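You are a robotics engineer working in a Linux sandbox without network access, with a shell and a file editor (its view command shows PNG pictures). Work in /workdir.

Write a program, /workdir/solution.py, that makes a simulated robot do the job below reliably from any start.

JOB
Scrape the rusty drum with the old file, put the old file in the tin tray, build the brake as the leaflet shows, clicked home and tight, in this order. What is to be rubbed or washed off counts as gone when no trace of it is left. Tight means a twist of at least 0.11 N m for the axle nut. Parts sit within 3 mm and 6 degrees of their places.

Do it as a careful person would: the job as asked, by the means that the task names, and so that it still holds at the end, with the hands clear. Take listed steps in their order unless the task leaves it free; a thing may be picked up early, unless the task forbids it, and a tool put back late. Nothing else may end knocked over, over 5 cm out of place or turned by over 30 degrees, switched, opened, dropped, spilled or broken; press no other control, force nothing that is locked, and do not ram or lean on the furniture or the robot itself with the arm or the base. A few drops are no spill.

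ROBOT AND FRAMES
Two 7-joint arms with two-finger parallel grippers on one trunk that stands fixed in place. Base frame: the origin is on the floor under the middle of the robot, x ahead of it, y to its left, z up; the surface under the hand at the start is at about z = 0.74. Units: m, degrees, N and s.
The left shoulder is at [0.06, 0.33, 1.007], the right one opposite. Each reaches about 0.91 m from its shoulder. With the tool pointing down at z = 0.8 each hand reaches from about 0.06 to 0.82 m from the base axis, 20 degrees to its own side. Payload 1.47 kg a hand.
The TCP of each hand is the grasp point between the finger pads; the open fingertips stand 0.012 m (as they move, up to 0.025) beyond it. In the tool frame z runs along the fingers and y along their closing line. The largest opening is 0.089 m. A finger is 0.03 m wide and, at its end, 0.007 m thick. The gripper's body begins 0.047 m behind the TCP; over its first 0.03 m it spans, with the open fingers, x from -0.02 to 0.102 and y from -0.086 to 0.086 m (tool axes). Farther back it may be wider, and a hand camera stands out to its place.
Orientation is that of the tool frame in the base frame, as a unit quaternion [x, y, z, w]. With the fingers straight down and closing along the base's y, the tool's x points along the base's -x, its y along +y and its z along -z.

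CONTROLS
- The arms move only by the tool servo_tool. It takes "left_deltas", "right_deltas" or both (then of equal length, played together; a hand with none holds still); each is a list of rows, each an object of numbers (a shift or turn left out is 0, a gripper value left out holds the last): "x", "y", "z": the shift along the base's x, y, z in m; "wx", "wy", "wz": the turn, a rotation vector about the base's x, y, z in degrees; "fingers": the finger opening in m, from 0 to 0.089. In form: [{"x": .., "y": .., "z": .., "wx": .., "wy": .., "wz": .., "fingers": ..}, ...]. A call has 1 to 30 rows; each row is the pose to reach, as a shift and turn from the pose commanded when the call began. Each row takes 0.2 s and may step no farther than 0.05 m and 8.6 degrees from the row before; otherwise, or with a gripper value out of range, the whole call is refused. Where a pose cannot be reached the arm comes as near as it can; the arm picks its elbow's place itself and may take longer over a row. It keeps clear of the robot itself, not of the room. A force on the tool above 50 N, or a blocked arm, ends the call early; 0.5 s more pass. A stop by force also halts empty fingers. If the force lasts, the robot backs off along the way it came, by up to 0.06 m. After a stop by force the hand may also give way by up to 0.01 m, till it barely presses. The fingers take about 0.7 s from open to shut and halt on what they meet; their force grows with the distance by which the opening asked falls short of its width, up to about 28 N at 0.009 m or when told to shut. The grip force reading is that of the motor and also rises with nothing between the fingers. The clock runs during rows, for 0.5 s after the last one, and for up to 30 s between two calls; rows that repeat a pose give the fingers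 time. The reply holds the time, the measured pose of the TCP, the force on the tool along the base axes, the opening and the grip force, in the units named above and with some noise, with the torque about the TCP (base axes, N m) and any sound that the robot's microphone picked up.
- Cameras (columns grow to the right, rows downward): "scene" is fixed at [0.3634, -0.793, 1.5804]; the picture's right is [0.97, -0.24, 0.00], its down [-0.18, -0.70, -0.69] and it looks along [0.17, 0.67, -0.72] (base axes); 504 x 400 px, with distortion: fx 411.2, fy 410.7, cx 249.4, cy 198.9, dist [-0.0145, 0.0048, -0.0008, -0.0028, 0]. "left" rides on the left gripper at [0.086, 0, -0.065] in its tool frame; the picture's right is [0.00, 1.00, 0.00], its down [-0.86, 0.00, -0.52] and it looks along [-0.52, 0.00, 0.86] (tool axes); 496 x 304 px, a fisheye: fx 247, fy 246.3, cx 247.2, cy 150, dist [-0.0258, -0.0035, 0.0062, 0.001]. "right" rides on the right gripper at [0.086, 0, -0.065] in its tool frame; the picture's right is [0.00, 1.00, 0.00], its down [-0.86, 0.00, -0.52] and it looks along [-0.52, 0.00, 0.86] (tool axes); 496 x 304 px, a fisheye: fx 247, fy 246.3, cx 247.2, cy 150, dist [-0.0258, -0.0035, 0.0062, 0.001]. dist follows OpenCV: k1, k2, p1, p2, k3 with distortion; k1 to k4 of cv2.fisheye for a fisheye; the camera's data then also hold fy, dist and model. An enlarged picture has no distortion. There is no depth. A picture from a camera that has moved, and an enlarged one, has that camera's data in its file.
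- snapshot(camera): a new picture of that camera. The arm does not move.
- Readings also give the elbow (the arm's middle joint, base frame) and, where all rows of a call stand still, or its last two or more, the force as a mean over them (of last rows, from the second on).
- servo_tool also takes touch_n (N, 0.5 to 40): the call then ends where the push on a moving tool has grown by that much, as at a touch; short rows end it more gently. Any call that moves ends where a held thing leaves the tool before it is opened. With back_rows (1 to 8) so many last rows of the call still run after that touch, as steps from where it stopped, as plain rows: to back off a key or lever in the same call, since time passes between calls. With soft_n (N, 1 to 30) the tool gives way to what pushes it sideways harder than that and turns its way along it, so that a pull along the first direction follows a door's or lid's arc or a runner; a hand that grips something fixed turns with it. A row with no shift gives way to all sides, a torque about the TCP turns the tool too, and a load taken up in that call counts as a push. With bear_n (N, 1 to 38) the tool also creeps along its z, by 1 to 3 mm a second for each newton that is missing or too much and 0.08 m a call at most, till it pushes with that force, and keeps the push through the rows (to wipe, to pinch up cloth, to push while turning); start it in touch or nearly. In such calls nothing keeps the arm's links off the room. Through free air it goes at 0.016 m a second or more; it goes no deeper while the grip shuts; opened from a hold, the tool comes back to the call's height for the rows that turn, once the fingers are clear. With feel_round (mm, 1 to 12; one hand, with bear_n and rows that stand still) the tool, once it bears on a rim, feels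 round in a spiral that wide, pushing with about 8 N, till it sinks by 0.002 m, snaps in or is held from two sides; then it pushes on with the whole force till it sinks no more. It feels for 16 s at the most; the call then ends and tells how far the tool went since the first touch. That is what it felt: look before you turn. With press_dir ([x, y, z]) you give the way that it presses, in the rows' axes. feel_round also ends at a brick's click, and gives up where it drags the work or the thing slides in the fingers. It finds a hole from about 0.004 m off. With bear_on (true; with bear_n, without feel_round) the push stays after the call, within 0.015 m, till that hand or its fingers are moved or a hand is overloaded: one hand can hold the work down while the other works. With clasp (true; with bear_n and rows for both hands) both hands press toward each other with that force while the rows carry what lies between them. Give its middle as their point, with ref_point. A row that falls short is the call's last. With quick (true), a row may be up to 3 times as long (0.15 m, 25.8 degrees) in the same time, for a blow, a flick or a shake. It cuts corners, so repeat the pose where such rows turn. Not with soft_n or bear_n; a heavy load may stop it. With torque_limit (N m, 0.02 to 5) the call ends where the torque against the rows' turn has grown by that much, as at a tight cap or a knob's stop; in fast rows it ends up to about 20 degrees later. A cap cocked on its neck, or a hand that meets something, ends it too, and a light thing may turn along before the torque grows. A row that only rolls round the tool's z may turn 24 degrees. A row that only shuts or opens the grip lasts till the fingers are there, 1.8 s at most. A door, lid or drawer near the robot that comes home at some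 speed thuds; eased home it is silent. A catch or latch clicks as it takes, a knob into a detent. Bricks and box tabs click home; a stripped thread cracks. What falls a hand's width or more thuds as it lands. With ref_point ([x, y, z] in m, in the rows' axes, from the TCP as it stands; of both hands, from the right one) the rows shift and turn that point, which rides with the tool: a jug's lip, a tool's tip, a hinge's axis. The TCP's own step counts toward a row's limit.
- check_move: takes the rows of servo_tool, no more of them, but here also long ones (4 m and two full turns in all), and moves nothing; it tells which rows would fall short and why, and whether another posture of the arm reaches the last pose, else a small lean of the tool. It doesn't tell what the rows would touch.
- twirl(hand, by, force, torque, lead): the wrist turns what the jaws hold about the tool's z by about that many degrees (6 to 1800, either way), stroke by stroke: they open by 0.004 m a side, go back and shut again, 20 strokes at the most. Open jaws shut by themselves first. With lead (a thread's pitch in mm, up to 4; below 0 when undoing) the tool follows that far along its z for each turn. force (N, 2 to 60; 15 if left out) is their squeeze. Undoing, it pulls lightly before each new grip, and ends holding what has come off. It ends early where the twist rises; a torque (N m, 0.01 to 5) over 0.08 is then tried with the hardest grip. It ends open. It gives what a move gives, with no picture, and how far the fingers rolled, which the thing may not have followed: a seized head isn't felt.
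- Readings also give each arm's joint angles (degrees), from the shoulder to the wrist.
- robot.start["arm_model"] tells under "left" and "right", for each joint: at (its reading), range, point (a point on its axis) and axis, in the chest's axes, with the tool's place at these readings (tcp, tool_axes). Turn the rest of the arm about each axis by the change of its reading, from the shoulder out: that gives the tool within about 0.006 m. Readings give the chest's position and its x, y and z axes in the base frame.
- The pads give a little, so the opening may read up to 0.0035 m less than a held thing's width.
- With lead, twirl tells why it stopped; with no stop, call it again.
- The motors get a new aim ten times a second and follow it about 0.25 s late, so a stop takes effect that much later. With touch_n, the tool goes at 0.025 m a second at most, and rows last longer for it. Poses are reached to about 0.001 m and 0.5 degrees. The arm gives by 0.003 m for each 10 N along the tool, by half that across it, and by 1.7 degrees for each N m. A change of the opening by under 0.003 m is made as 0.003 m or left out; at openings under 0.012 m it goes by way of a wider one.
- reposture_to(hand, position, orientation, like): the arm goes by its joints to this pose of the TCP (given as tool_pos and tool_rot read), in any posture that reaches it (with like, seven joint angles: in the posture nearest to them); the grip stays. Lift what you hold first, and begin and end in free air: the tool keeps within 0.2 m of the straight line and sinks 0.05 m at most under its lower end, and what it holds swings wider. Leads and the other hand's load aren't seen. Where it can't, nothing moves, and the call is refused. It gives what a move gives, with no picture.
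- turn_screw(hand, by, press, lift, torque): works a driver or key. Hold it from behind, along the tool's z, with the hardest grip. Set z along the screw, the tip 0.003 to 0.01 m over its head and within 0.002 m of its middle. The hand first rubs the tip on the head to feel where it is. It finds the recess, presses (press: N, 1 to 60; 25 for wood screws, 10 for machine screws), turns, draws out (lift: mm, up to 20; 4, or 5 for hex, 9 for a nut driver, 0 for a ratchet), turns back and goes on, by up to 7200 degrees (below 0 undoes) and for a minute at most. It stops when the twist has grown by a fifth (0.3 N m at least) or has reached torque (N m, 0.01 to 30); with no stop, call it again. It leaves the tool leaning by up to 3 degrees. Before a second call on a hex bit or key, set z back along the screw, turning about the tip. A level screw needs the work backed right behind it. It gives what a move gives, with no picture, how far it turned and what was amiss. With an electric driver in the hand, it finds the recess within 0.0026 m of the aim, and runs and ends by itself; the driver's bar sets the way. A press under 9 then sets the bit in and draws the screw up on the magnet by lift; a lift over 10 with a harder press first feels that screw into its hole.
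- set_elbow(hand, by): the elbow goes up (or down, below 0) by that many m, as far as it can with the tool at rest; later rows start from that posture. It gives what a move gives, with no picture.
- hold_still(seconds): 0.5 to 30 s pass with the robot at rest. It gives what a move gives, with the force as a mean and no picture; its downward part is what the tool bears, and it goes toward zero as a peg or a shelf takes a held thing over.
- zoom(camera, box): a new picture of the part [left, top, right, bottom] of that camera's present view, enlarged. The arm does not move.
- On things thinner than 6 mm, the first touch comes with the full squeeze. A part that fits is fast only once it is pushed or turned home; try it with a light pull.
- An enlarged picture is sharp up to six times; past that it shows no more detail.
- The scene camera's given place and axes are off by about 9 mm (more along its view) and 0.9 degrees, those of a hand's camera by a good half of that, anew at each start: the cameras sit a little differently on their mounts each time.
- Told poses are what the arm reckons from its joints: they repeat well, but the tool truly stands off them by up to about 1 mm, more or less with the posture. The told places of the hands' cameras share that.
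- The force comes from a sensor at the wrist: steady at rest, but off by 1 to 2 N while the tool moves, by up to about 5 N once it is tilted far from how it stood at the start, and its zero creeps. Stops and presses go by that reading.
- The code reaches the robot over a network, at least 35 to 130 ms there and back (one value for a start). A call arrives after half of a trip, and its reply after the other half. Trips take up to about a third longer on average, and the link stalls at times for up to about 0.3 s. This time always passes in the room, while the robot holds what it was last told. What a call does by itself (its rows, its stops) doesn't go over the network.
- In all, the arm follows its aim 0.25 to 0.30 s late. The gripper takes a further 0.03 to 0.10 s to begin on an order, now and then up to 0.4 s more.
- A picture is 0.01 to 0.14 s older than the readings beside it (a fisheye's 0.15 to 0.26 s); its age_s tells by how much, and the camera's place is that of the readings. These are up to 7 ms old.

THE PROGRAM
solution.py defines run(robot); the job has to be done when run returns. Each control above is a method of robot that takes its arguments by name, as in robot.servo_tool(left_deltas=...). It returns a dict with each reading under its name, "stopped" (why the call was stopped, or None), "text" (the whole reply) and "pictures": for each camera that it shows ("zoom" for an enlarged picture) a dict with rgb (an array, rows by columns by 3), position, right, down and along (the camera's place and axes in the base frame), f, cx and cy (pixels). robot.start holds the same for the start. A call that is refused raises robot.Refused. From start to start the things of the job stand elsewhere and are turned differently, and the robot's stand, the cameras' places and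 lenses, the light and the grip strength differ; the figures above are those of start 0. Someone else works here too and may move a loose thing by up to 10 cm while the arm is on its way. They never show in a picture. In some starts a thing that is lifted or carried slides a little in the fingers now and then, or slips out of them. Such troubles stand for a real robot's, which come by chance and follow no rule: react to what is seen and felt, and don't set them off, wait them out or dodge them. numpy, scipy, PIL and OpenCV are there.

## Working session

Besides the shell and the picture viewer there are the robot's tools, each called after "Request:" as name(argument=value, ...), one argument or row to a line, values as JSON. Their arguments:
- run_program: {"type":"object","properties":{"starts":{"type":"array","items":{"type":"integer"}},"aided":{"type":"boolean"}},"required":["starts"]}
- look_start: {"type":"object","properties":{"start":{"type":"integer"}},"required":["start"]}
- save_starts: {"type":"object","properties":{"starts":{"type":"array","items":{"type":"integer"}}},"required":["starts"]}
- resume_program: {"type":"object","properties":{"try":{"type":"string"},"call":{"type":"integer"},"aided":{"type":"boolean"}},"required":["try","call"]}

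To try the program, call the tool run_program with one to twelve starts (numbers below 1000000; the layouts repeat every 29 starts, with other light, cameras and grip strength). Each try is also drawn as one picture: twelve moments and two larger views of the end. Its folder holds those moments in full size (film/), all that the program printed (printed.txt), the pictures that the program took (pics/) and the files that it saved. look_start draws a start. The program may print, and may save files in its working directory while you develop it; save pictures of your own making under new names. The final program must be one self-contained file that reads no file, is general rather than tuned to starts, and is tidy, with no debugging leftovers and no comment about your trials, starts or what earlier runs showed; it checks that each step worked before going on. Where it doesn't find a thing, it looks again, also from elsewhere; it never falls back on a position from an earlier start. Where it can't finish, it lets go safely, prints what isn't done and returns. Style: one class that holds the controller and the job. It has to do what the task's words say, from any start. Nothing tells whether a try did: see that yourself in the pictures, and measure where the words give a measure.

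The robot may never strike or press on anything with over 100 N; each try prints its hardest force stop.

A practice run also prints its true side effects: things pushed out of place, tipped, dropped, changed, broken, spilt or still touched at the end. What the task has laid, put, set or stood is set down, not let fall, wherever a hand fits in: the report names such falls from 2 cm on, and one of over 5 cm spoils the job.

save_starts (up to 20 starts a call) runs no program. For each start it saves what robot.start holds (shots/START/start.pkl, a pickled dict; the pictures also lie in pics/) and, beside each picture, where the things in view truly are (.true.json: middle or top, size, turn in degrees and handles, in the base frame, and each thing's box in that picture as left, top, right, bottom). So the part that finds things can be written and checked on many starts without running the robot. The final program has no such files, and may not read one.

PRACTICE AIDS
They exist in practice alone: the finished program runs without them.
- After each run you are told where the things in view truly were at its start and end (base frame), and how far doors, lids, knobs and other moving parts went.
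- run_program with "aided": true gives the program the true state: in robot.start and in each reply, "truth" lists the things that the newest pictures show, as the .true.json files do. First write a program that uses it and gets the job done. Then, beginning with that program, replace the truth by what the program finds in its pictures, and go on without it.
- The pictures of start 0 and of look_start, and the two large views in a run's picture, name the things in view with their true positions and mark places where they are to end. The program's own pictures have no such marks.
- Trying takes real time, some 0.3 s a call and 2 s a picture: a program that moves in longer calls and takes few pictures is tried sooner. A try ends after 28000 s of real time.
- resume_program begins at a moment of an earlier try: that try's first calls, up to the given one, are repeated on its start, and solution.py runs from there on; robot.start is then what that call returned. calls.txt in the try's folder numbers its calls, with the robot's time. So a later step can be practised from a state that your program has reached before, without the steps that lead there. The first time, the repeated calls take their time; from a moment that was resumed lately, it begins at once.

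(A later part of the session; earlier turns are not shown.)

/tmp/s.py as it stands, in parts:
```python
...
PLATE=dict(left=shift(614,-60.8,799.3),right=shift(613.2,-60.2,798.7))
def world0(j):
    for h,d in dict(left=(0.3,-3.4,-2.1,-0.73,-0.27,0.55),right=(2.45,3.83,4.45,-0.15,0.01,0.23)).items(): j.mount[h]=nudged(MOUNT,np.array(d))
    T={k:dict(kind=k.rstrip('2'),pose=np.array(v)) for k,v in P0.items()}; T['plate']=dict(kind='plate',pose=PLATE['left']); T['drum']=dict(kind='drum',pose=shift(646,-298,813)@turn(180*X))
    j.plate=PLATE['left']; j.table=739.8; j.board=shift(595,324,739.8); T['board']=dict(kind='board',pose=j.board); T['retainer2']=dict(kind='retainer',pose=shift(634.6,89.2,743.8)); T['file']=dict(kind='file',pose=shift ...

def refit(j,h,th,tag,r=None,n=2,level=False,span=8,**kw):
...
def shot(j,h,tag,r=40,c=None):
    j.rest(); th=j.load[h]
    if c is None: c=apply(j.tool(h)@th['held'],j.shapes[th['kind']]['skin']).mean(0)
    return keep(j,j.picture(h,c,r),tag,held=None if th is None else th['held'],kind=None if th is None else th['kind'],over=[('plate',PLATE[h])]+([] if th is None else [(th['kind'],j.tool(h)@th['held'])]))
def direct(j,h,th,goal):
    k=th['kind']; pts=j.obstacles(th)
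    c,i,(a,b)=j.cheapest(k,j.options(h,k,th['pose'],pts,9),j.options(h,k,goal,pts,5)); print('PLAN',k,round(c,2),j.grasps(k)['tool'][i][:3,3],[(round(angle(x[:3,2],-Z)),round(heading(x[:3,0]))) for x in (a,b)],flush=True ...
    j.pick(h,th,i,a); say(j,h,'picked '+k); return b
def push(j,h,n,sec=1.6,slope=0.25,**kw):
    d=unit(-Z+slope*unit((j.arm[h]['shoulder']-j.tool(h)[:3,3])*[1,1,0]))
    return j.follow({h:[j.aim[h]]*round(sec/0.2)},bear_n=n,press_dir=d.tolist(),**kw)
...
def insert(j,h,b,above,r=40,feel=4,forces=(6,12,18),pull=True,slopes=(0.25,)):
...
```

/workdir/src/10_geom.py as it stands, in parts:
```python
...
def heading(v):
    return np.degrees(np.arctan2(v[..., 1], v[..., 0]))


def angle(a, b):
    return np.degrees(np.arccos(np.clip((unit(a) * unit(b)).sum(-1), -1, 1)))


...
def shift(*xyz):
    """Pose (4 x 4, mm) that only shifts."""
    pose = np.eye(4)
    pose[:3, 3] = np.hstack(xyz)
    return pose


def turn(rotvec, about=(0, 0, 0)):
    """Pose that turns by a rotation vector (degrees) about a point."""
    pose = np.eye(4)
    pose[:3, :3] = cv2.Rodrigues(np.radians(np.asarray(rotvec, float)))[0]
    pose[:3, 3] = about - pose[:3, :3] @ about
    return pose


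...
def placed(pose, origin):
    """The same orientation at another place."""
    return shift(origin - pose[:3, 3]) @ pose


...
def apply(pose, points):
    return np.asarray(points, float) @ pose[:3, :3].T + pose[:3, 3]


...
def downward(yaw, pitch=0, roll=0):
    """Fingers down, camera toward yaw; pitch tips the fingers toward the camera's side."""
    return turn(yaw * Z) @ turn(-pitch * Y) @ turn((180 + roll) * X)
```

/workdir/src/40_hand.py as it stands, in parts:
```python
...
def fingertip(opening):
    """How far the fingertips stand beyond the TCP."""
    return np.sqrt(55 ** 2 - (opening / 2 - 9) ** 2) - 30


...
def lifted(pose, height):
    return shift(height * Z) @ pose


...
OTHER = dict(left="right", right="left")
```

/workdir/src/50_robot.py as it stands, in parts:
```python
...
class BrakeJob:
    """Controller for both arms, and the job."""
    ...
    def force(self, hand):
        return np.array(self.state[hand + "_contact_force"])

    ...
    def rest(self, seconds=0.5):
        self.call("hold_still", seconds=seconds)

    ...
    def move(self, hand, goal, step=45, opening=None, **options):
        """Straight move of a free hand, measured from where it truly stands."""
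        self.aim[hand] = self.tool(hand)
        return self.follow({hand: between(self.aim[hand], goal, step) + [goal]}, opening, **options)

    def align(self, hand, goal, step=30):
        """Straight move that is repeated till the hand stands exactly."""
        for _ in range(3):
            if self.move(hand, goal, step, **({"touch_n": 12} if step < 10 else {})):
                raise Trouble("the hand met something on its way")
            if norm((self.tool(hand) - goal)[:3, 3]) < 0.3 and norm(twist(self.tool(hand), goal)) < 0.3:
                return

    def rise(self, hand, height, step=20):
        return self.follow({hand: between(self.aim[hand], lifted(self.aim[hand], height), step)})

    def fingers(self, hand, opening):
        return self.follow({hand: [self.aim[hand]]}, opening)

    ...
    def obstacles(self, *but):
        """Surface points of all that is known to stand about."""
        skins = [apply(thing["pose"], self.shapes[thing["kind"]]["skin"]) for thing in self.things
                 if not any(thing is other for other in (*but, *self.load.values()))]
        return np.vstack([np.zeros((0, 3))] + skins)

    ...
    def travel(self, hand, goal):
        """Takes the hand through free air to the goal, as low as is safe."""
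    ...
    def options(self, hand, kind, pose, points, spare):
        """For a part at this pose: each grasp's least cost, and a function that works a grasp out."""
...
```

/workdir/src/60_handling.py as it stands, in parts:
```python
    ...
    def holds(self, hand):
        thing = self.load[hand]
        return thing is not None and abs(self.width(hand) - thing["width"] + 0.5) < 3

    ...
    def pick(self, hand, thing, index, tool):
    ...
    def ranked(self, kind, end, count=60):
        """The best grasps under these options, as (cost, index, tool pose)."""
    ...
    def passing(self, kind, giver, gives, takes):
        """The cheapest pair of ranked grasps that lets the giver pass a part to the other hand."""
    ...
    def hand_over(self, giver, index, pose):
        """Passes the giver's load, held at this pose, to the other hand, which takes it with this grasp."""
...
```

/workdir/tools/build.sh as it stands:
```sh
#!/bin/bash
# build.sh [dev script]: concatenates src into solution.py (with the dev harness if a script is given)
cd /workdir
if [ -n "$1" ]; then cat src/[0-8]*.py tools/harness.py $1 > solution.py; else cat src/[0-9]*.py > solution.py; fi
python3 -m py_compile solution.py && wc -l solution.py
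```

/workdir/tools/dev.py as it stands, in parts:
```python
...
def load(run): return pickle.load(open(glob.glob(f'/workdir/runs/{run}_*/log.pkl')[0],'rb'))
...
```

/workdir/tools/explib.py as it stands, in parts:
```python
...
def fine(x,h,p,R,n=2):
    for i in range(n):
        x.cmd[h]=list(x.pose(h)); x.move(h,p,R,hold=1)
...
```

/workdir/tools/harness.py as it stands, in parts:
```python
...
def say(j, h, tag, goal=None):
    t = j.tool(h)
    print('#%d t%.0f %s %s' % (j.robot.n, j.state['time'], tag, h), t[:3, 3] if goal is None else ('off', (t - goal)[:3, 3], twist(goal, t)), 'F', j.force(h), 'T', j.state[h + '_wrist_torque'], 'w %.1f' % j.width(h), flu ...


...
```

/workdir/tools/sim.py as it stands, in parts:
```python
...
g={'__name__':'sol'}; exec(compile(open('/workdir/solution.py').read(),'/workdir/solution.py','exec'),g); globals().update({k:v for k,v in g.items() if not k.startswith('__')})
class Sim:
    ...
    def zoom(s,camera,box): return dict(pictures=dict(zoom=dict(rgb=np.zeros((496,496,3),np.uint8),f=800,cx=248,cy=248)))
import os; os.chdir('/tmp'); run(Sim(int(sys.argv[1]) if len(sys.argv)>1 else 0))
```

View /workdir/view/a.png

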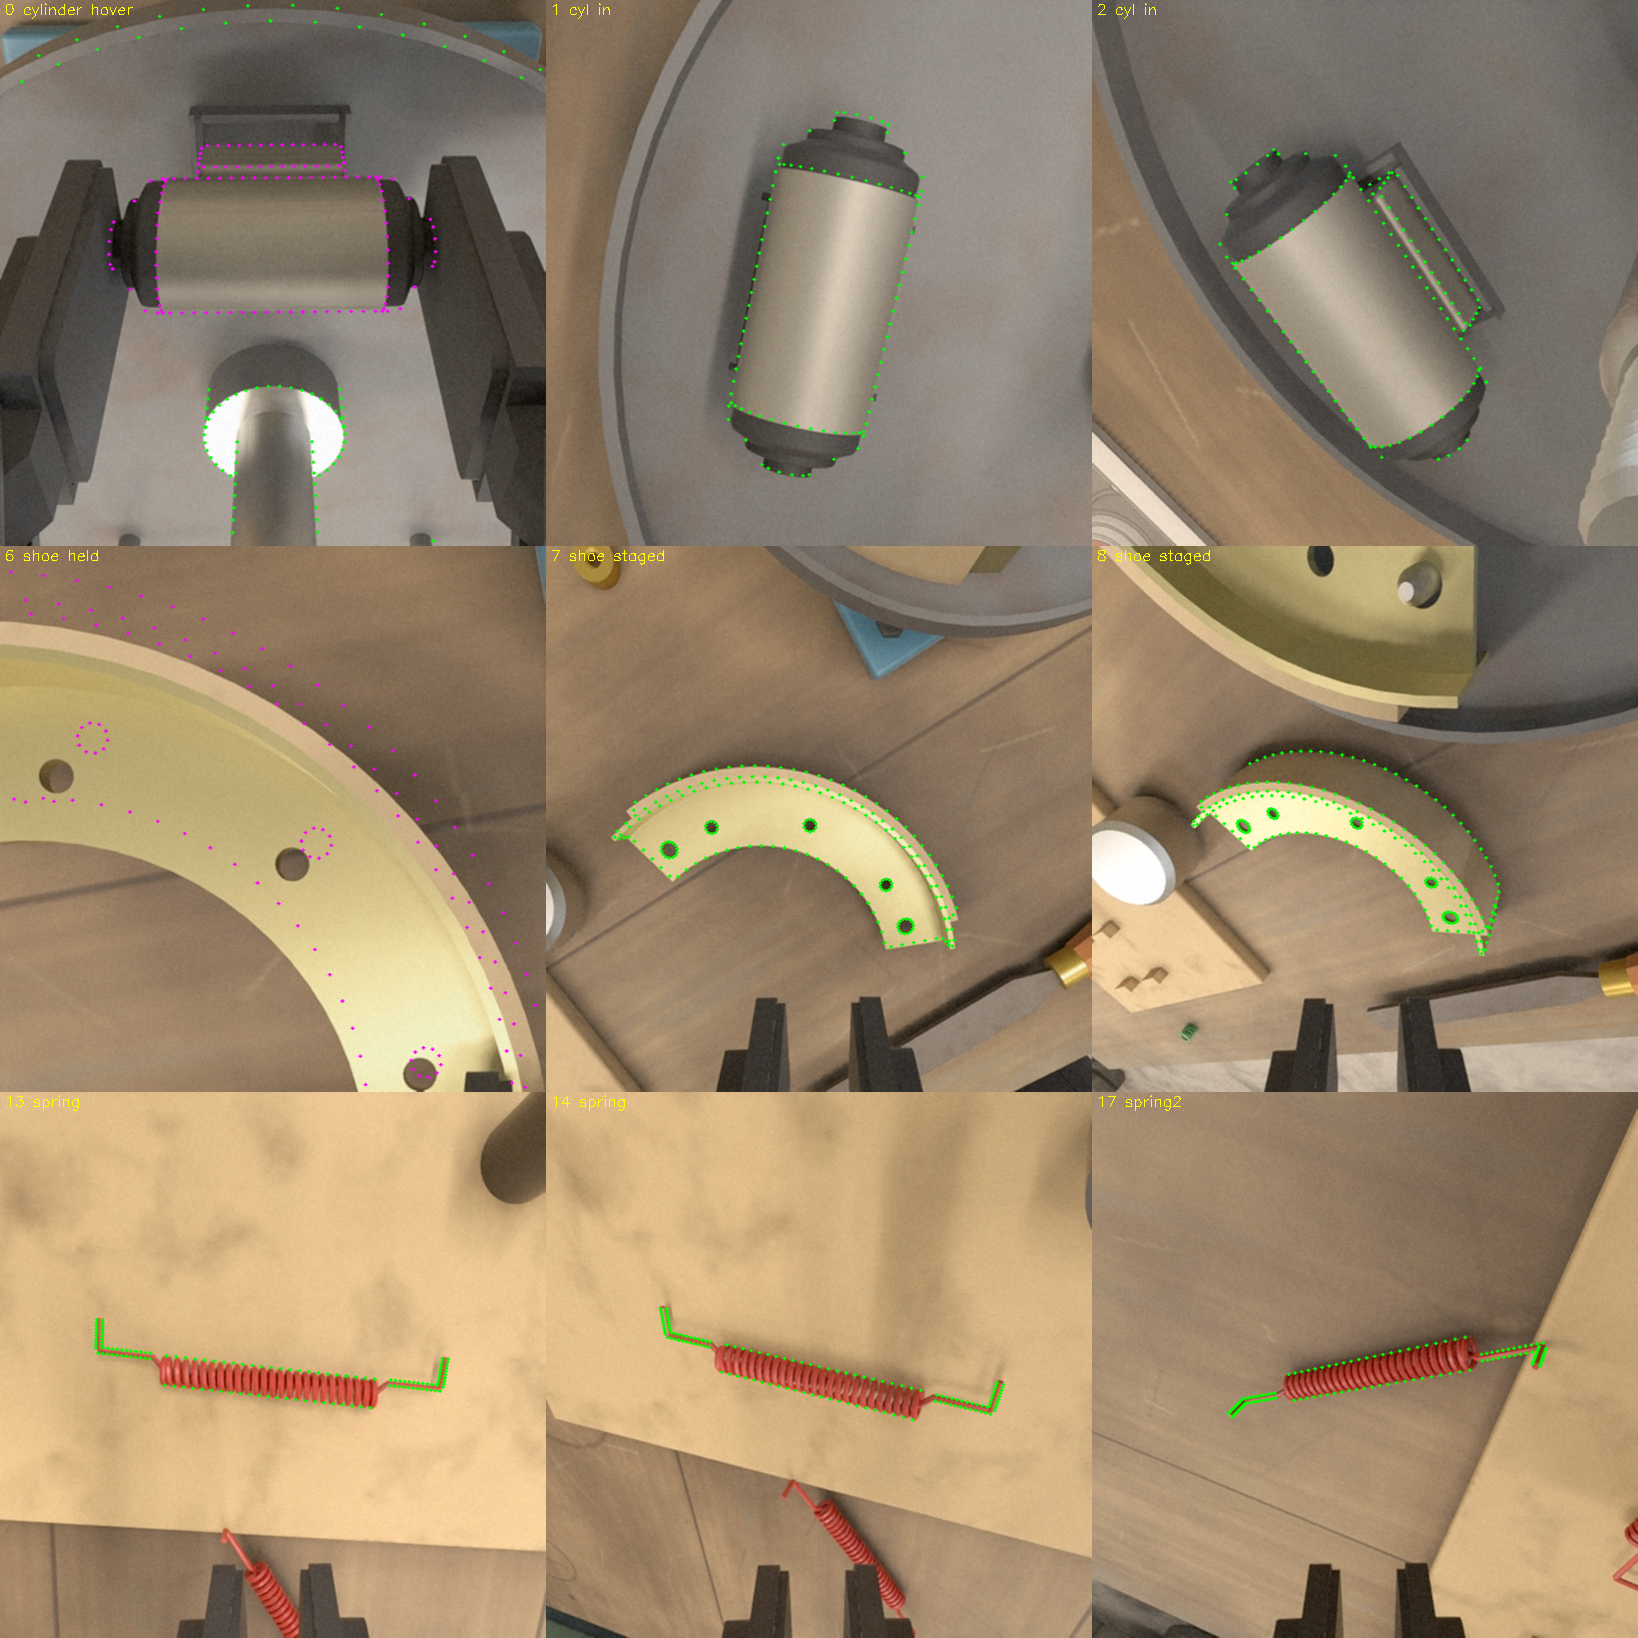

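```bash
cd /workdir && for r in 002 003 004 005 006 007; do echo $r $(ls runs/${r}_start0/pics/*.png | wc -l); done; cat tools/mont.py; python3 - <<'EOF'
import cv2,glob,numpy as np
fs=sorted(glob.glob('/workdir/runs/00[2346]_start0/pics/*zoom.png'))
ims=[]
for f in fs:
    a=cv2.resize(cv2.imread(f),(160,130)); cv2.putText(a,f.split('/')[3][:3]+'/'+f.split('/')[-1][:3],(2,12),0,0.4,(0,255,255),1); ims.append(a)
print(len(ims)); n=11; ims+=[0*ims[0]]*(-len(ims)%n)
cv2.imwrite('/workdir/view/a.png',np.vstack([np.hstack(ims[i:i+n]) for i in range(0,len(ims),n)]))
EOF
```

```text
002 11
003 16
004 16
005 24
006 25
007 86
import sys, cv2, numpy as np
def mont(paths, out, cols=2, scale=1.0, label=True):
    ims=[]
    for p in paths:
        im=cv2.imread(p) if isinstance(p,str) else p
        if scale!=1: im=cv2.resize(im,None,fx=scale,fy=scale,interpolation=cv2.INTER_CUBIC if scale>1 else cv2.INTER_AREA)
        if label and isinstance(p,str):
            im=im.copy(); cv2.putText(im,'/'.join(p.split('/')[-3:])[-34:],(3,12),0,0.4,(0,255,255),1)
        ims.append(im)
    h=max(i.shape[0] for i in ims); w=max(i.shape[1] for i in ims)
    rows=(len(ims)+cols-1)//cols
    M=np.zeros((rows*h,cols*w,3),np.uint8)
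    for k,im in enumerate(ims):
        r,c=divmod(k,cols); M[r*h:r*h+im.shape[0],c*w:c*w+im.shape[1]]=im
    cv2.imwrite(out,M)
if __name__=='__main__':
    mont(sys.argv[4:],sys.argv[1],int(sys.argv[2]),float(sys.argv[3]))
43
```

View /workdir/view/a.png

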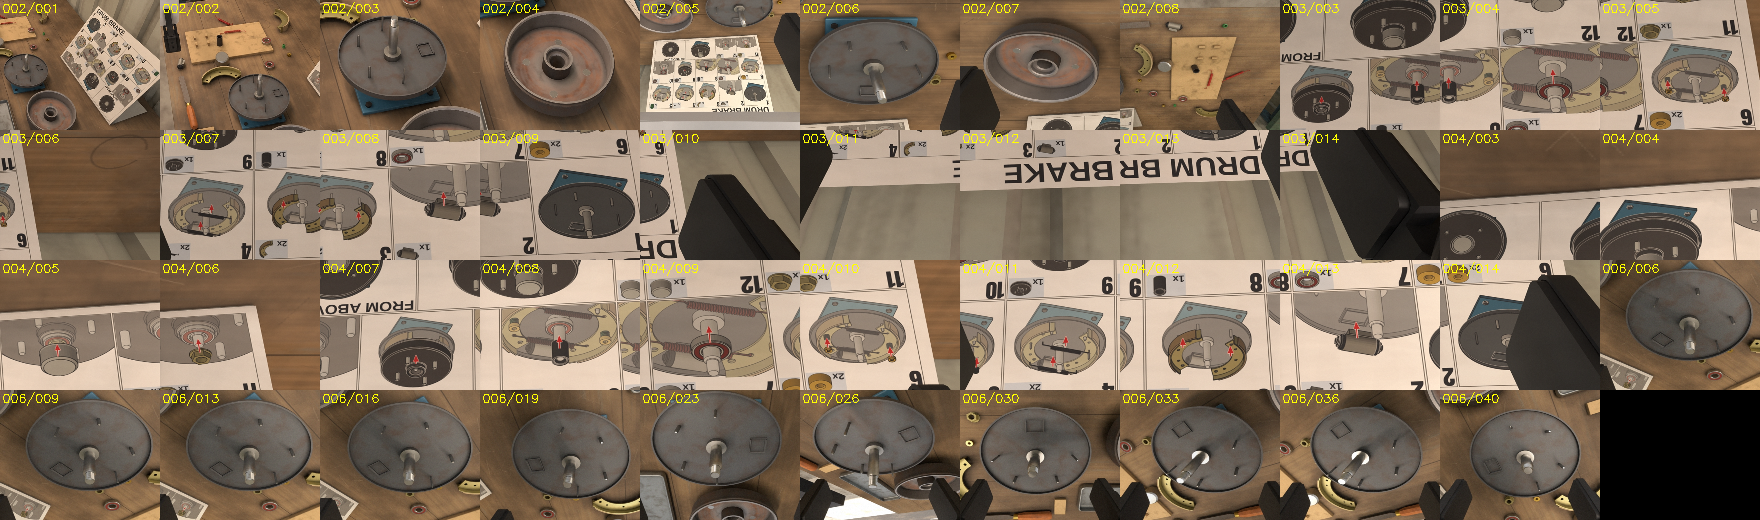

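```bash
cd /workdir && tail -2 runs/025_start0/calls.txt && cat >> w0.py <<'EOF'
def poke(j,h,p,n=36,opening=0,yaw=None,tag='poke'):
    "presses with the fingertips on the point p"
    yaw=heading(p-j.arm[h]['shoulder']) if yaw is None else yaw; b=placed(downward(yaw),p+fingertip(opening)*Z)
    j.fingers(h,opening); j.travel(h,lifted(b,30)); j.align(h,lifted(b,6)); j.zero=j.force(h); j.move(h,lifted(b,-4),touch_n=3); say(j,h,tag+' touch',b)
    for f in (8,16,24,30,n): push(j,h,f,slope=0.23); say(j,h,tag+' %d'%f,b)
    push(j,h,8,sec=2.4,slope=0.23); say(j,h,tag+' 8',b); j.move(h,lifted(b,30))
def take(j,h,th,goal):
    for k in range(3):
        b=direct(j,h,th,goal)
        if j.holds(h): return b
        j.load[h]=None; j.fingers(h,20); j.rise(h,40); refit(j,h,th,'again',level=True,span=14)
def relay(j,th,goal,giver='left'):
    k=th['kind']; pts=j.obstacles(th); o=OTHER[giver]; t0=time.time()
    gives=j.ranked(k,j.options(giver,k,th['pose'],pts,9)); takes=j.ranked(k,j.options(o,k,goal,pts,5))
    c,give,tk,pose=j.passing(k,giver,gives,takes); g=j.grasps(k)['tool']
    print('RELAY',round(c,2),len(gives),len(takes),g[give[1]][:3,3],g[give[1]][:3,2],g[tk[1]][:3,3],g[tk[1]][:3,2],pose[:3,3],[(round(angle((pose@g[x[1]])[:3,2],-Z)),round(heading((pose@g[x[1]])[:3,2]))) for x in (give,tk)],'cpu %.1f'%(time.time()-t0),flush=True)
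    j.pick(giver,th,give[1],give[2]); say(j,giver,'picked'); shot(j,giver,k+' held',70)
    j.hand_over(giver,tk[1],pose); say(j,o,'taken'); shot(j,o,k+' taken',70); return tk[2]
EOF
cat > e13.py <<'EOF'
def main(j):
    T=world0(j); h='left'; P=PLATE[h]=shift(613.6,-60.6,799.9); PLATE['right']=shift(612.8,-60.0,799.3)
    T['cylinder']['pose']=P@shift(66,0,18); T['shoe']['pose']=P@turn(90*Z); T['shoe2']['pose']=shift(493.9,81.6,739.8)@turn(-53*Z)@shift(-58.3,0,0)
    T['spring']['pose']=np.array([[-0.0029, 0.999, 0.0455, 626.1066], [-0.0374, -0.0456, 0.9983, 375.6078], [0.9993, 0.0012, 0.0375, 757.2661], [0.0, 0.0, 0.0, 1.0]]); T['spring2']['pose']=np.array([[0.8325, 0.5526, 0.0392, 608.1495], [0.5538, -0.832, -0.034, 473.4647], [0.0138, 0.05, -0.9987, 747.2342], [0.0, 0.0, 0.0, 1.0]])
    poke(j,h,apply(P,(66,0,29)),yaw=-90)
    refit(j,h,T['shoe2'],'shoe2',level=True)
    insert(j,h,take(j,h,T['shoe2'],P@turn(-90*Z)),30,90,forces=(12,),pull=False); refit(j,h,T['shoe2'],'shoe2 in',n=2)
    b=relay(j,T['spring'],PLATE['right']@shift(40,0,22)); j.rest()
    print({k:T[k]['pose'].round(4).tolist() for k in ('shoe2',)},T['spring']['held'].round(4).tolist(),T['spring']['grasp'],b.round(4).tolist())
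EOF
cat w0.py e13.py > /tmp/s.py && tools/build.sh /tmp/s.py && python3 tools/sim.py | grep -E "STAGE|PLAN|RELAY|rror|Trouble"| cut -c1-250
```

```text
221 288.4 s zoom
222 289.8 s hold_still
1119 solution.py
PLAN shoe 1.15 [ 81.6 -25.5  43.7] [(10, 28), (10, -15)]
PLAN shoe 1.29 [ 74.  -42.7  41.1] [(0, 19), (0, -30)]
PLAN shoe 1.86 [ 71.9 -46.2  46.6] [(10, 25), (10, -30)]Traceback (most recent call last):
  File "/workdir/solution.py", line 1031, in run
    try: main(j)
         ~~~~^^^
  File "/workdir/solution.py", line 1117, in main
    insert(j,h,take(j,h,T['shoe2'],P@turn(-90*Z)),30,90,forces=(12,),pull=False); refit(j,h,T['shoe2'],'shoe2 in',n=2)
    ~~~~~~^^^^^^^^^^^^^^^^^^^^^^^^^^^^^^^^^^^^^^^^^^^^^^^^^^^^^^^^^^^^^^^^^^^^^^
  File "/workdir/solution.py", line 1070, in insert
    th=j.load[h]; k=th['kind']; b=b@inv(j.grasps(k)['tool'][th['grasp']])@inv(th['held'])
                    ~~^^^^^^^^
TypeError: 'NoneType' object is not subscriptable
```

```bash
cd /workdir && python3 - <<'EOF'
s=open('tools/sim.py').read()
s=s.replace("import os; os.chdir","""_c=BrakeJob.close_on
def _close(j,hand,thing,*a,**k):
    _c(j,hand,thing,*a,**k); j.robot.r.st[hand+'_grip_width']=j.state[hand+'_grip_width']=thing['width']/1000
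BrakeJob.close_on=_close
import os; os.chdir""")
open('tools/sim.py','w').write(s)
EOF
python3 tools/sim.py 2>&1 | grep -vE "^#|refit"| cut -c1-250
```

```text
SIM: unreachable left [679.6 -60.6 883.2]
SIM: unreachable left [679.6 -60.6 859.2]
SIM: unreachable left [679.6 -60.6 849.2]
SIM: unreachable left [679.6 -60.6 849.2]
SIM: unreachable left [679.6 -60.6 849.2]
SIM: unreachable left [679.6 -60.6 849.2]
SIM: unreachable left [679.6 -60.6 849.2]
SIM: unreachable left [679.6 -60.6 849.2]
SIM: unreachable left [679.6 -60.6 849.2]
SIM: unreachable left [679.6 -60.6 883.2]
PLAN shoe 1.15 [ 81.6 -25.5  43.7] [(10, 28), (10, -15)]
zero [0. 0. 0.]
RELAY 5.22 14 14 [22.1 20.   0. ] [-1. -0. -0.] [ -0.  -23.8  21.7] [ 0.   0.2 -1. ] [420.   60.  989.8] [(45, -130), (45, 50)] cpu 4.7
{'shoe2': [[-0.0349, 0.9994, -0.0, 623.9859], [-0.9994, -0.0349, -0.0, -54.6416], [0.0, -0.0, 1.0, 798.4], [0.0, 0.0, 0.0, 1.0]]} [[0.0, 0.9848, 0.1736, 19.6962], [1.0, -0.0, 0.0, -0.0], [0.0, 0.1736, -0.9848, 25.5346], [0.0, 0.0, 0.0, 1.0]] 337 [[0.
```

```bash
cd /workdir && sed -i 's/def poke(j,h,p,n=36,opening=0,yaw=None,tag=.poke.):/def poke(j,h,p,n=36,opening=0,yaw=None,tag="poke",pitch=0):/; s/b=placed(downward(yaw),p+fingertip(opening)\*Z)/b=placed(downward(yaw,pitch),p)@shift(0,0,-fingertip(opening))/' w0.py && sed -i 's/,yaw=-90)/,yaw=-60,pitch=8)/' e13.py && cat w0.py e13.py > /tmp/s.py && tools/build.sh /tmp/s.py && python3 tools/sim.py 2>&1 | grep -vE "^#|refit"| cut -c1-250
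```

```text
1119 solution.py
PLAN shoe 1.15 [ 81.6 -25.5  43.7] [(10, 28), (10, -15)]
zero [0. 0. 0.]
RELAY 5.22 14 14 [22.1 20.   0. ] [-1. -0. -0.] [ -0.  -23.8  21.7] [ 0.   0.2 -1. ] [420.   60.  989.8] [(45, -130), (45, 50)] cpu 4.7
{'shoe2': [[-0.0349, 0.9994, -0.0, 623.9859], [-0.9994, -0.0349, -0.0, -54.6416], [0.0, -0.0, 1.0, 798.4], [0.0, 0.0, 0.0, 1.0]]} [[0.0, 0.9848, 0.1736, 19.6962], [1.0, -0.0, 0.0, -0.0], [0.0, 0.1736, -0.9848, 25.5346], [0.0, 0.0, 0.0, 1.0]] 337 [[0.
```

Request:
resume_program(
  try="025_start0",
  call=222,
)

```text
start 0: the program ran to its end; ended at 393 s after 68 calls; force stops 0; side effects: none; picture: runs/026_start0/film.png
truly, at the start (base frame, m): old file middle [0.381, 0.027, 0.752], turned 93.0 degrees; rusty drum middle [0.646, -0.298, 0.776], turned -160.0 degrees; tray top [0.452, -0.317, 0.744], turned -91.0 degrees; new brake shoe middle [0.519, 0.121, 0.755], turned 91.0 degrees; hold-down spring middle [0.382, 0.384, 0.747], turned 152.0 degrees; wheel bearing middle [0.719, 0.141, 0.746], turned -75.0 degrees; new brake shoe middle [0.864, 0.411, 0.755], turned -9.0 degrees; wheel bearing middle [0.748, 0.273, 0.758], turned 2.0 degrees; bearing spacer middle [0.554, 0.305, 0.772], turned 59.0 degrees; wheel cylinder middle [0.383, 0.226, 0.751], turned -105.0 degrees; return spring middle [0.625, 0.371, 0.757], turned 177.0 degrees; spring retainer middle [0.818, 0.184, 0.744], turned 71.0 degrees; return spring middle [0.607, 0.473, 0.751], turned 124.0 degrees; axle nut middle [0.701, 0.071, 0.746], turned 26.0 degrees; grease cap middle [0.541, 0.197, 0.764], turned 92.0 degrees; tin tray middle [0.452, -0.317, 0.75], turned -91.0 degrees
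truly, at the end (base frame, m): old file middle [0.381, 0.027, 0.752], turned 93.0 degrees; rusty drum middle [0.646, -0.298, 0.776], turned -160.0 degrees; tray top [0.452, -0.317, 0.744], turned -91.0 degrees; new brake shoe middle [0.612, -0.002, 0.815], turned 90.0 degrees; hold-down spring middle [0.382, 0.384, 0.747], turned 152.0 degrees; wheel bearing middle [0.744, 0.12, 0.746], turned -63.0 degrees; new brake shoe middle [0.612, -0.118, 0.815], turned -91.0 degrees; hold-down spring middle [0.814, 0.239, 0.747], turned 120.0 degrees; wheel bearing middle [0.748, 0.273, 0.758], turned 2.0 degrees; bearing spacer middle [0.554, 0.305, 0.772], turned 59.0 degrees; wheel cylinder middle [0.648, 0.141, 0.751], turned 86.0 degrees; return spring middle [0.625, 0.371, 0.757], turned 177.0 degrees; spring retainer middle [0.818, 0.184, 0.744], turned 71.0 degrees; return spring middle [0.607, 0.473, 0.751], turned 124.0 degrees; spring retainer middle [0.633, 0.089, 0.744], turned -108.0 degrees; axle nut middle [0.701, 0.071, 0.746], turned 26.0 degrees
ops so far: 1
   #29 t352 servo_tool: stops so far: 1
   #30 t353 reposture_to: stops so far: 1
   #31 t354 hold_still: stops so far: 1
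   #33 t356 reposture_to: stops so far: 1
   #34 t357 hold_still: stops so far: 1
   refit again [438.8 137.7 737.4] [-12.4  10.5  -1.2] [-0.  -0.   3.7] support 0.22
PLAN shoe 1.16 [ 81.6 -25.5  43.7] [(10, 32), (10, -15)]
   #36 t358 servo_tool: stops so far: 1
   #37 t360 reposture_to: stops so far: 1
   #38 t361 servo_tool: stops so far: 1
   #39 t362 servo_tool: stops so far: 1
   #40 t363 servo_tool: stops so far: 1
   #41 t365 servo_tool: stops so far: 1
   #42 t366 servo_tool: stops so far: 1
   #43 t367 servo_tool: stops so far: 1
#43 t367 picked shoe left [480.5  63.6 810.6] F [0.1 0.2 0. ] T [-0.03, 0.0, -0.02] w 0.0
   #44 t368 servo_tool: stops so far: 1
   #45 t369 servo_tool: stops so far: 1
   #46 t370 reposture_to: stops so far: 1
   #47 t371 hold_still: stops so far: 1
   #49 t373 reposture_to: stops so far: 1
   #50 t374 hold_still: stops so far: 1
   refit again [433.9 150.9 735.5] [-4.9 13.2 -1.9] [-0.   0.  -6.3] support 0.22
PLAN shoe 1.15 [ 81.6 -25.5  43.7] [(10, 26), (10, -15)]
   #52 t376 servo_tool: stops so far: 1
   #53 t378 reposture_to: stops so far: 1
   #54 t379 servo_tool: stops so far: 1
   #55 t380 servo_tool: stops so far: 1
   #56 t382 servo_tool: stops so far: 1
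   #57 t383 servo_tool: stops so far: 1
   #58 t384 servo_tool: stops so far: 1
#58 t384 picked shoe left [467.6  72.6 809.2] F [ 0.1  0.2 -0.1] T [-0.04, -0.01, -0.02] w 0.0
   #59 t384 servo_tool: stops so far: 1
   #60 t386 servo_tool: stops so far: 1
   #61 t387 servo_tool: stops so far: 1
   #62 t388 servo_tool: stops so far: 1
   #63 t389 servo_tool: stops so far: 1
   #64 t390 hold_still: stops so far: 1
   #66 t392 reposture_to: stops so far: 1
   #67 t393 hold_still: stops so far: 1
   refit again [422.8 139.9 735.7] [-11.1 -11.    0.2] [-0. -0. -2.] support 0.23
Traceback (most recent call last):
  File "solution.py", line 1031, in run
    try: main(j)
         ~~~~^^^
  File "solution.py", line 1117, in main
    insert(j,h,take(j,h,T['shoe2'],P@turn(-90*Z)),30,90,forces=(12,),pull=False); refit(j,h,T['shoe2'],'shoe2 in',n=2)
    ~~~~~~^^^^^^^^^^^^^^^^^^^^^^^^^^^^^^^^^^^^^^^^^^^^^^^^^^^^^^^^^^^^^^^^^^^^^^
  File "solution.py", line 1070, in insert
    th=j.load[h]; k=th['kind']; b=b@inv(j.grasps(k)['tool'][th['grasp']])@inv(th['held'])
                    ~~^^^^^^^^
TypeError: 'NoneType' object is not subscriptable
```

```bash
cd /workdir && grep -v "stops so far: 1$" runs/026_start0/printed.txt | head -40 | cut -c1-330
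```

```text
#6 t314 poke touch left ('off', array([-0.4,  0.8, -4.3]), array([ 0.1, -0.4, -0.3])) F [ 0.1  0.2 -0.1] T [-0.05, 0.0, 0.0] w 0.0
#7 t317 poke 8 left ('off', array([ -3.6,   3.1, -22.1]), array([ 0.1, -0.5, -0.3])) F [-0.3  0.5  6.8] T [0.07, 0.15, 0.02] w 0.0
#8 t319 poke 16 left ('off', array([ -3.6,   3.1, -22.1]), array([-0. , -0.5, -0.1])) F [ 2.8 -0.2 16.2] T [0.21, 0.57, 0.08] w 0.0
#9 t321 poke 24 left ('off', array([ -3.6,   3.2, -22.1]), array([-0.2, -0.5, -0. ])) F [ 0.8  0.3 24.8] T [0.36, 0.81, 0.15] w 0.0
#10 t323 poke 30 left ('off', array([ -3.6,   3.3, -22.1]), array([-0.2, -0.6,  0.1])) F [ 3.  -0.4 30.1] T [0.45, 1.06, 0.19] w 0.0
   #11 t326 servo_tool: stops so far: 1 | stopped in row 8 (left hand): the arm was blocked (hand on something outside); the commanded pose is now the measured one
#11 t326 poke 36 left ('off', array([ -3.3,   3.3, -22. ]), array([-0.2, -0.2,  0.2])) F [0.  0.1 1.1] T [0.03, 0.07, 0.0] w 0.0
#12 t329 poke 8 left ('off', array([ -3.3,   3.3, -21.9]), array([-0.5, -0.8,  0.1])) F [-1.6  0.4  8.9] T [0.09, 0.16, 0.02] w 0.0
   refit shoe2 [451.3 127.2 738.6] [-7.5 -1.  -1.2] [0.  0.  6.2] support 0.22
PLAN shoe 1.15 [ 81.6 -25.5  43.7] [(10, 28), (10, -15)]
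#27 t350 picked shoe left [488.3  50.5 812.4] F [0.  0.7 0.2] T [-0.12, 0.01, -0.02] w 0.0
   refit again [438.8 137.7 737.4] [-12.4  10.5  -1.2] [-0.  -0.   3.7] support 0.22
PLAN shoe 1.16 [ 81.6 -25.5  43.7] [(10, 32), (10, -15)]
#43 t367 picked shoe left [480.5  63.6 810.6] F [0.1 0.2 0. ] T [-0.03, 0.0, -0.02] w 0.0
   refit again [433.9 150.9 735.5] [-4.9 13.2 -1.9] [-0.   0.  -6.3] support 0.22
PLAN shoe 1.15 [ 81.6 -25.5  43.7] [(10, 26), (10, -15)]
#58 t384 picked shoe left [467.6  72.6 809.2] F [ 0.1  0.2 -0.1] T [-0.04, -0.01, -0.02] w 0.0
   refit again [422.8 139.9 735.7] [-11.1 -11.    0.2] [-0. -0. -2.] support 0.23
Traceback (most recent call last):
  File "solution.py", line 1031, in run
    try: main(j)
         ~~~~^^^
  File "solution.py", line 1117, in main
    insert(j,h,take(j,h,T['shoe2'],P@turn(-90*Z)),30,90,forces=(12,),pull=False); refit(j,h,T['shoe2'],'shoe2 in',n=2)
    ~~~~~~^^^^^^^^^^^^^^^^^^^^^^^^^^^^^^^^^^^^^^^^^^^^^^^^^^^^^^^^^^^^^^^^^^^^^^
  File "solution.py", line 1070, in insert
    th=j.load[h]; k=th['kind']; b=b@inv(j.grasps(k)['tool'][th['grasp']])@inv(th['held'])
                    ~~^^^^^^^^
TypeError: 'NoneType' object is not subscriptable
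```

View /workdir/runs/026_start0/film.png

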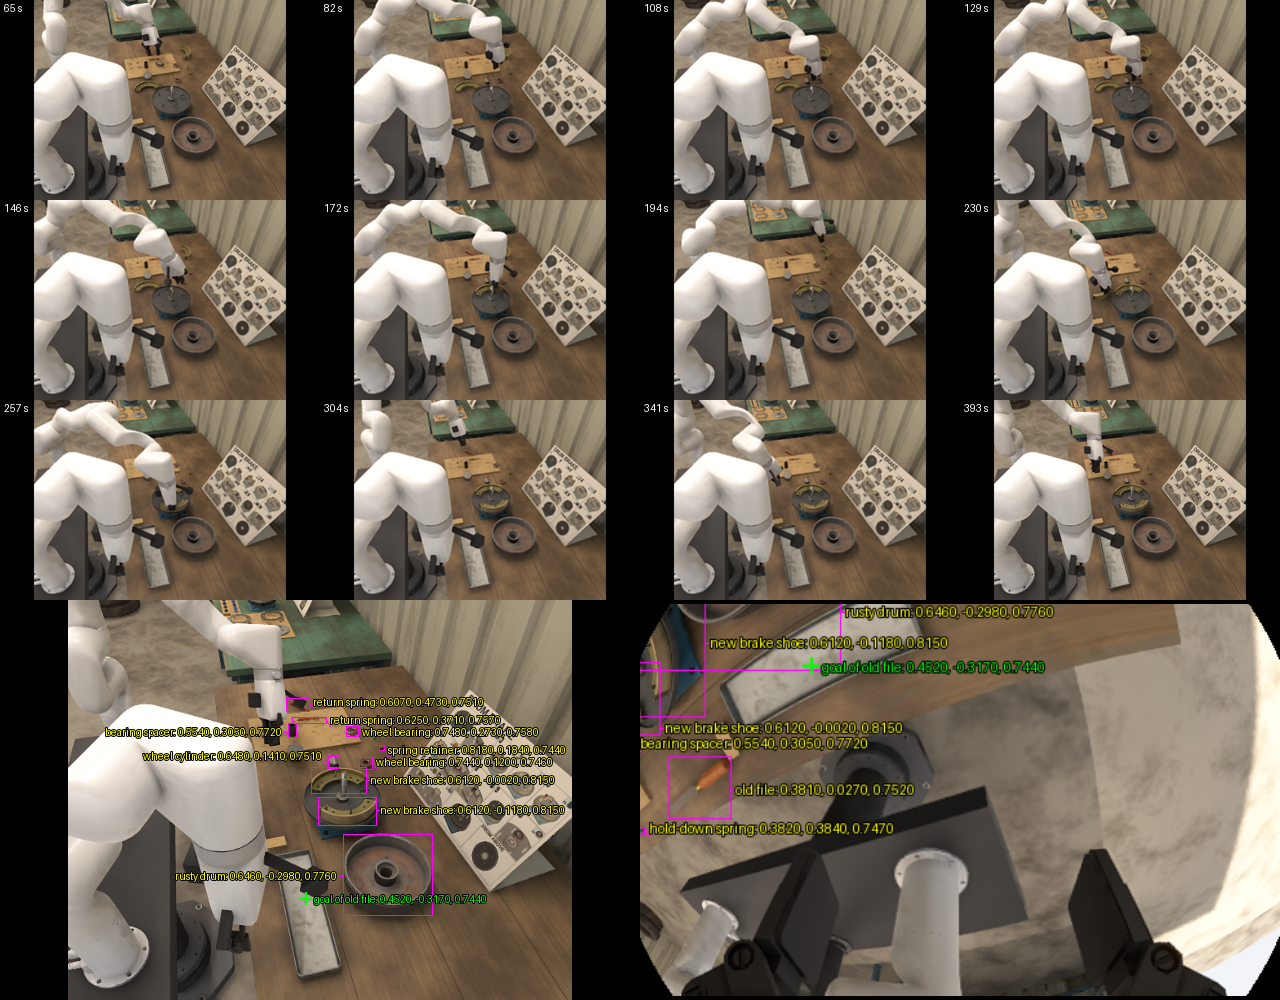

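```bash
cd /workdir
python3 - <<'EOF'
import cv2,numpy as np
ims=[cv2.resize(cv2.imread(f'/workdir/shots/{s}/pics/000_scene.png'),(378,300),interpolation=cv2.INTER_AREA) for s in range(20)]
cv2.imwrite('/workdir/view/a.png',np.vstack([np.hstack(ims[i:i+5]) for i in range(0,20,5)]))
EOF
```

```text
(no output)
```

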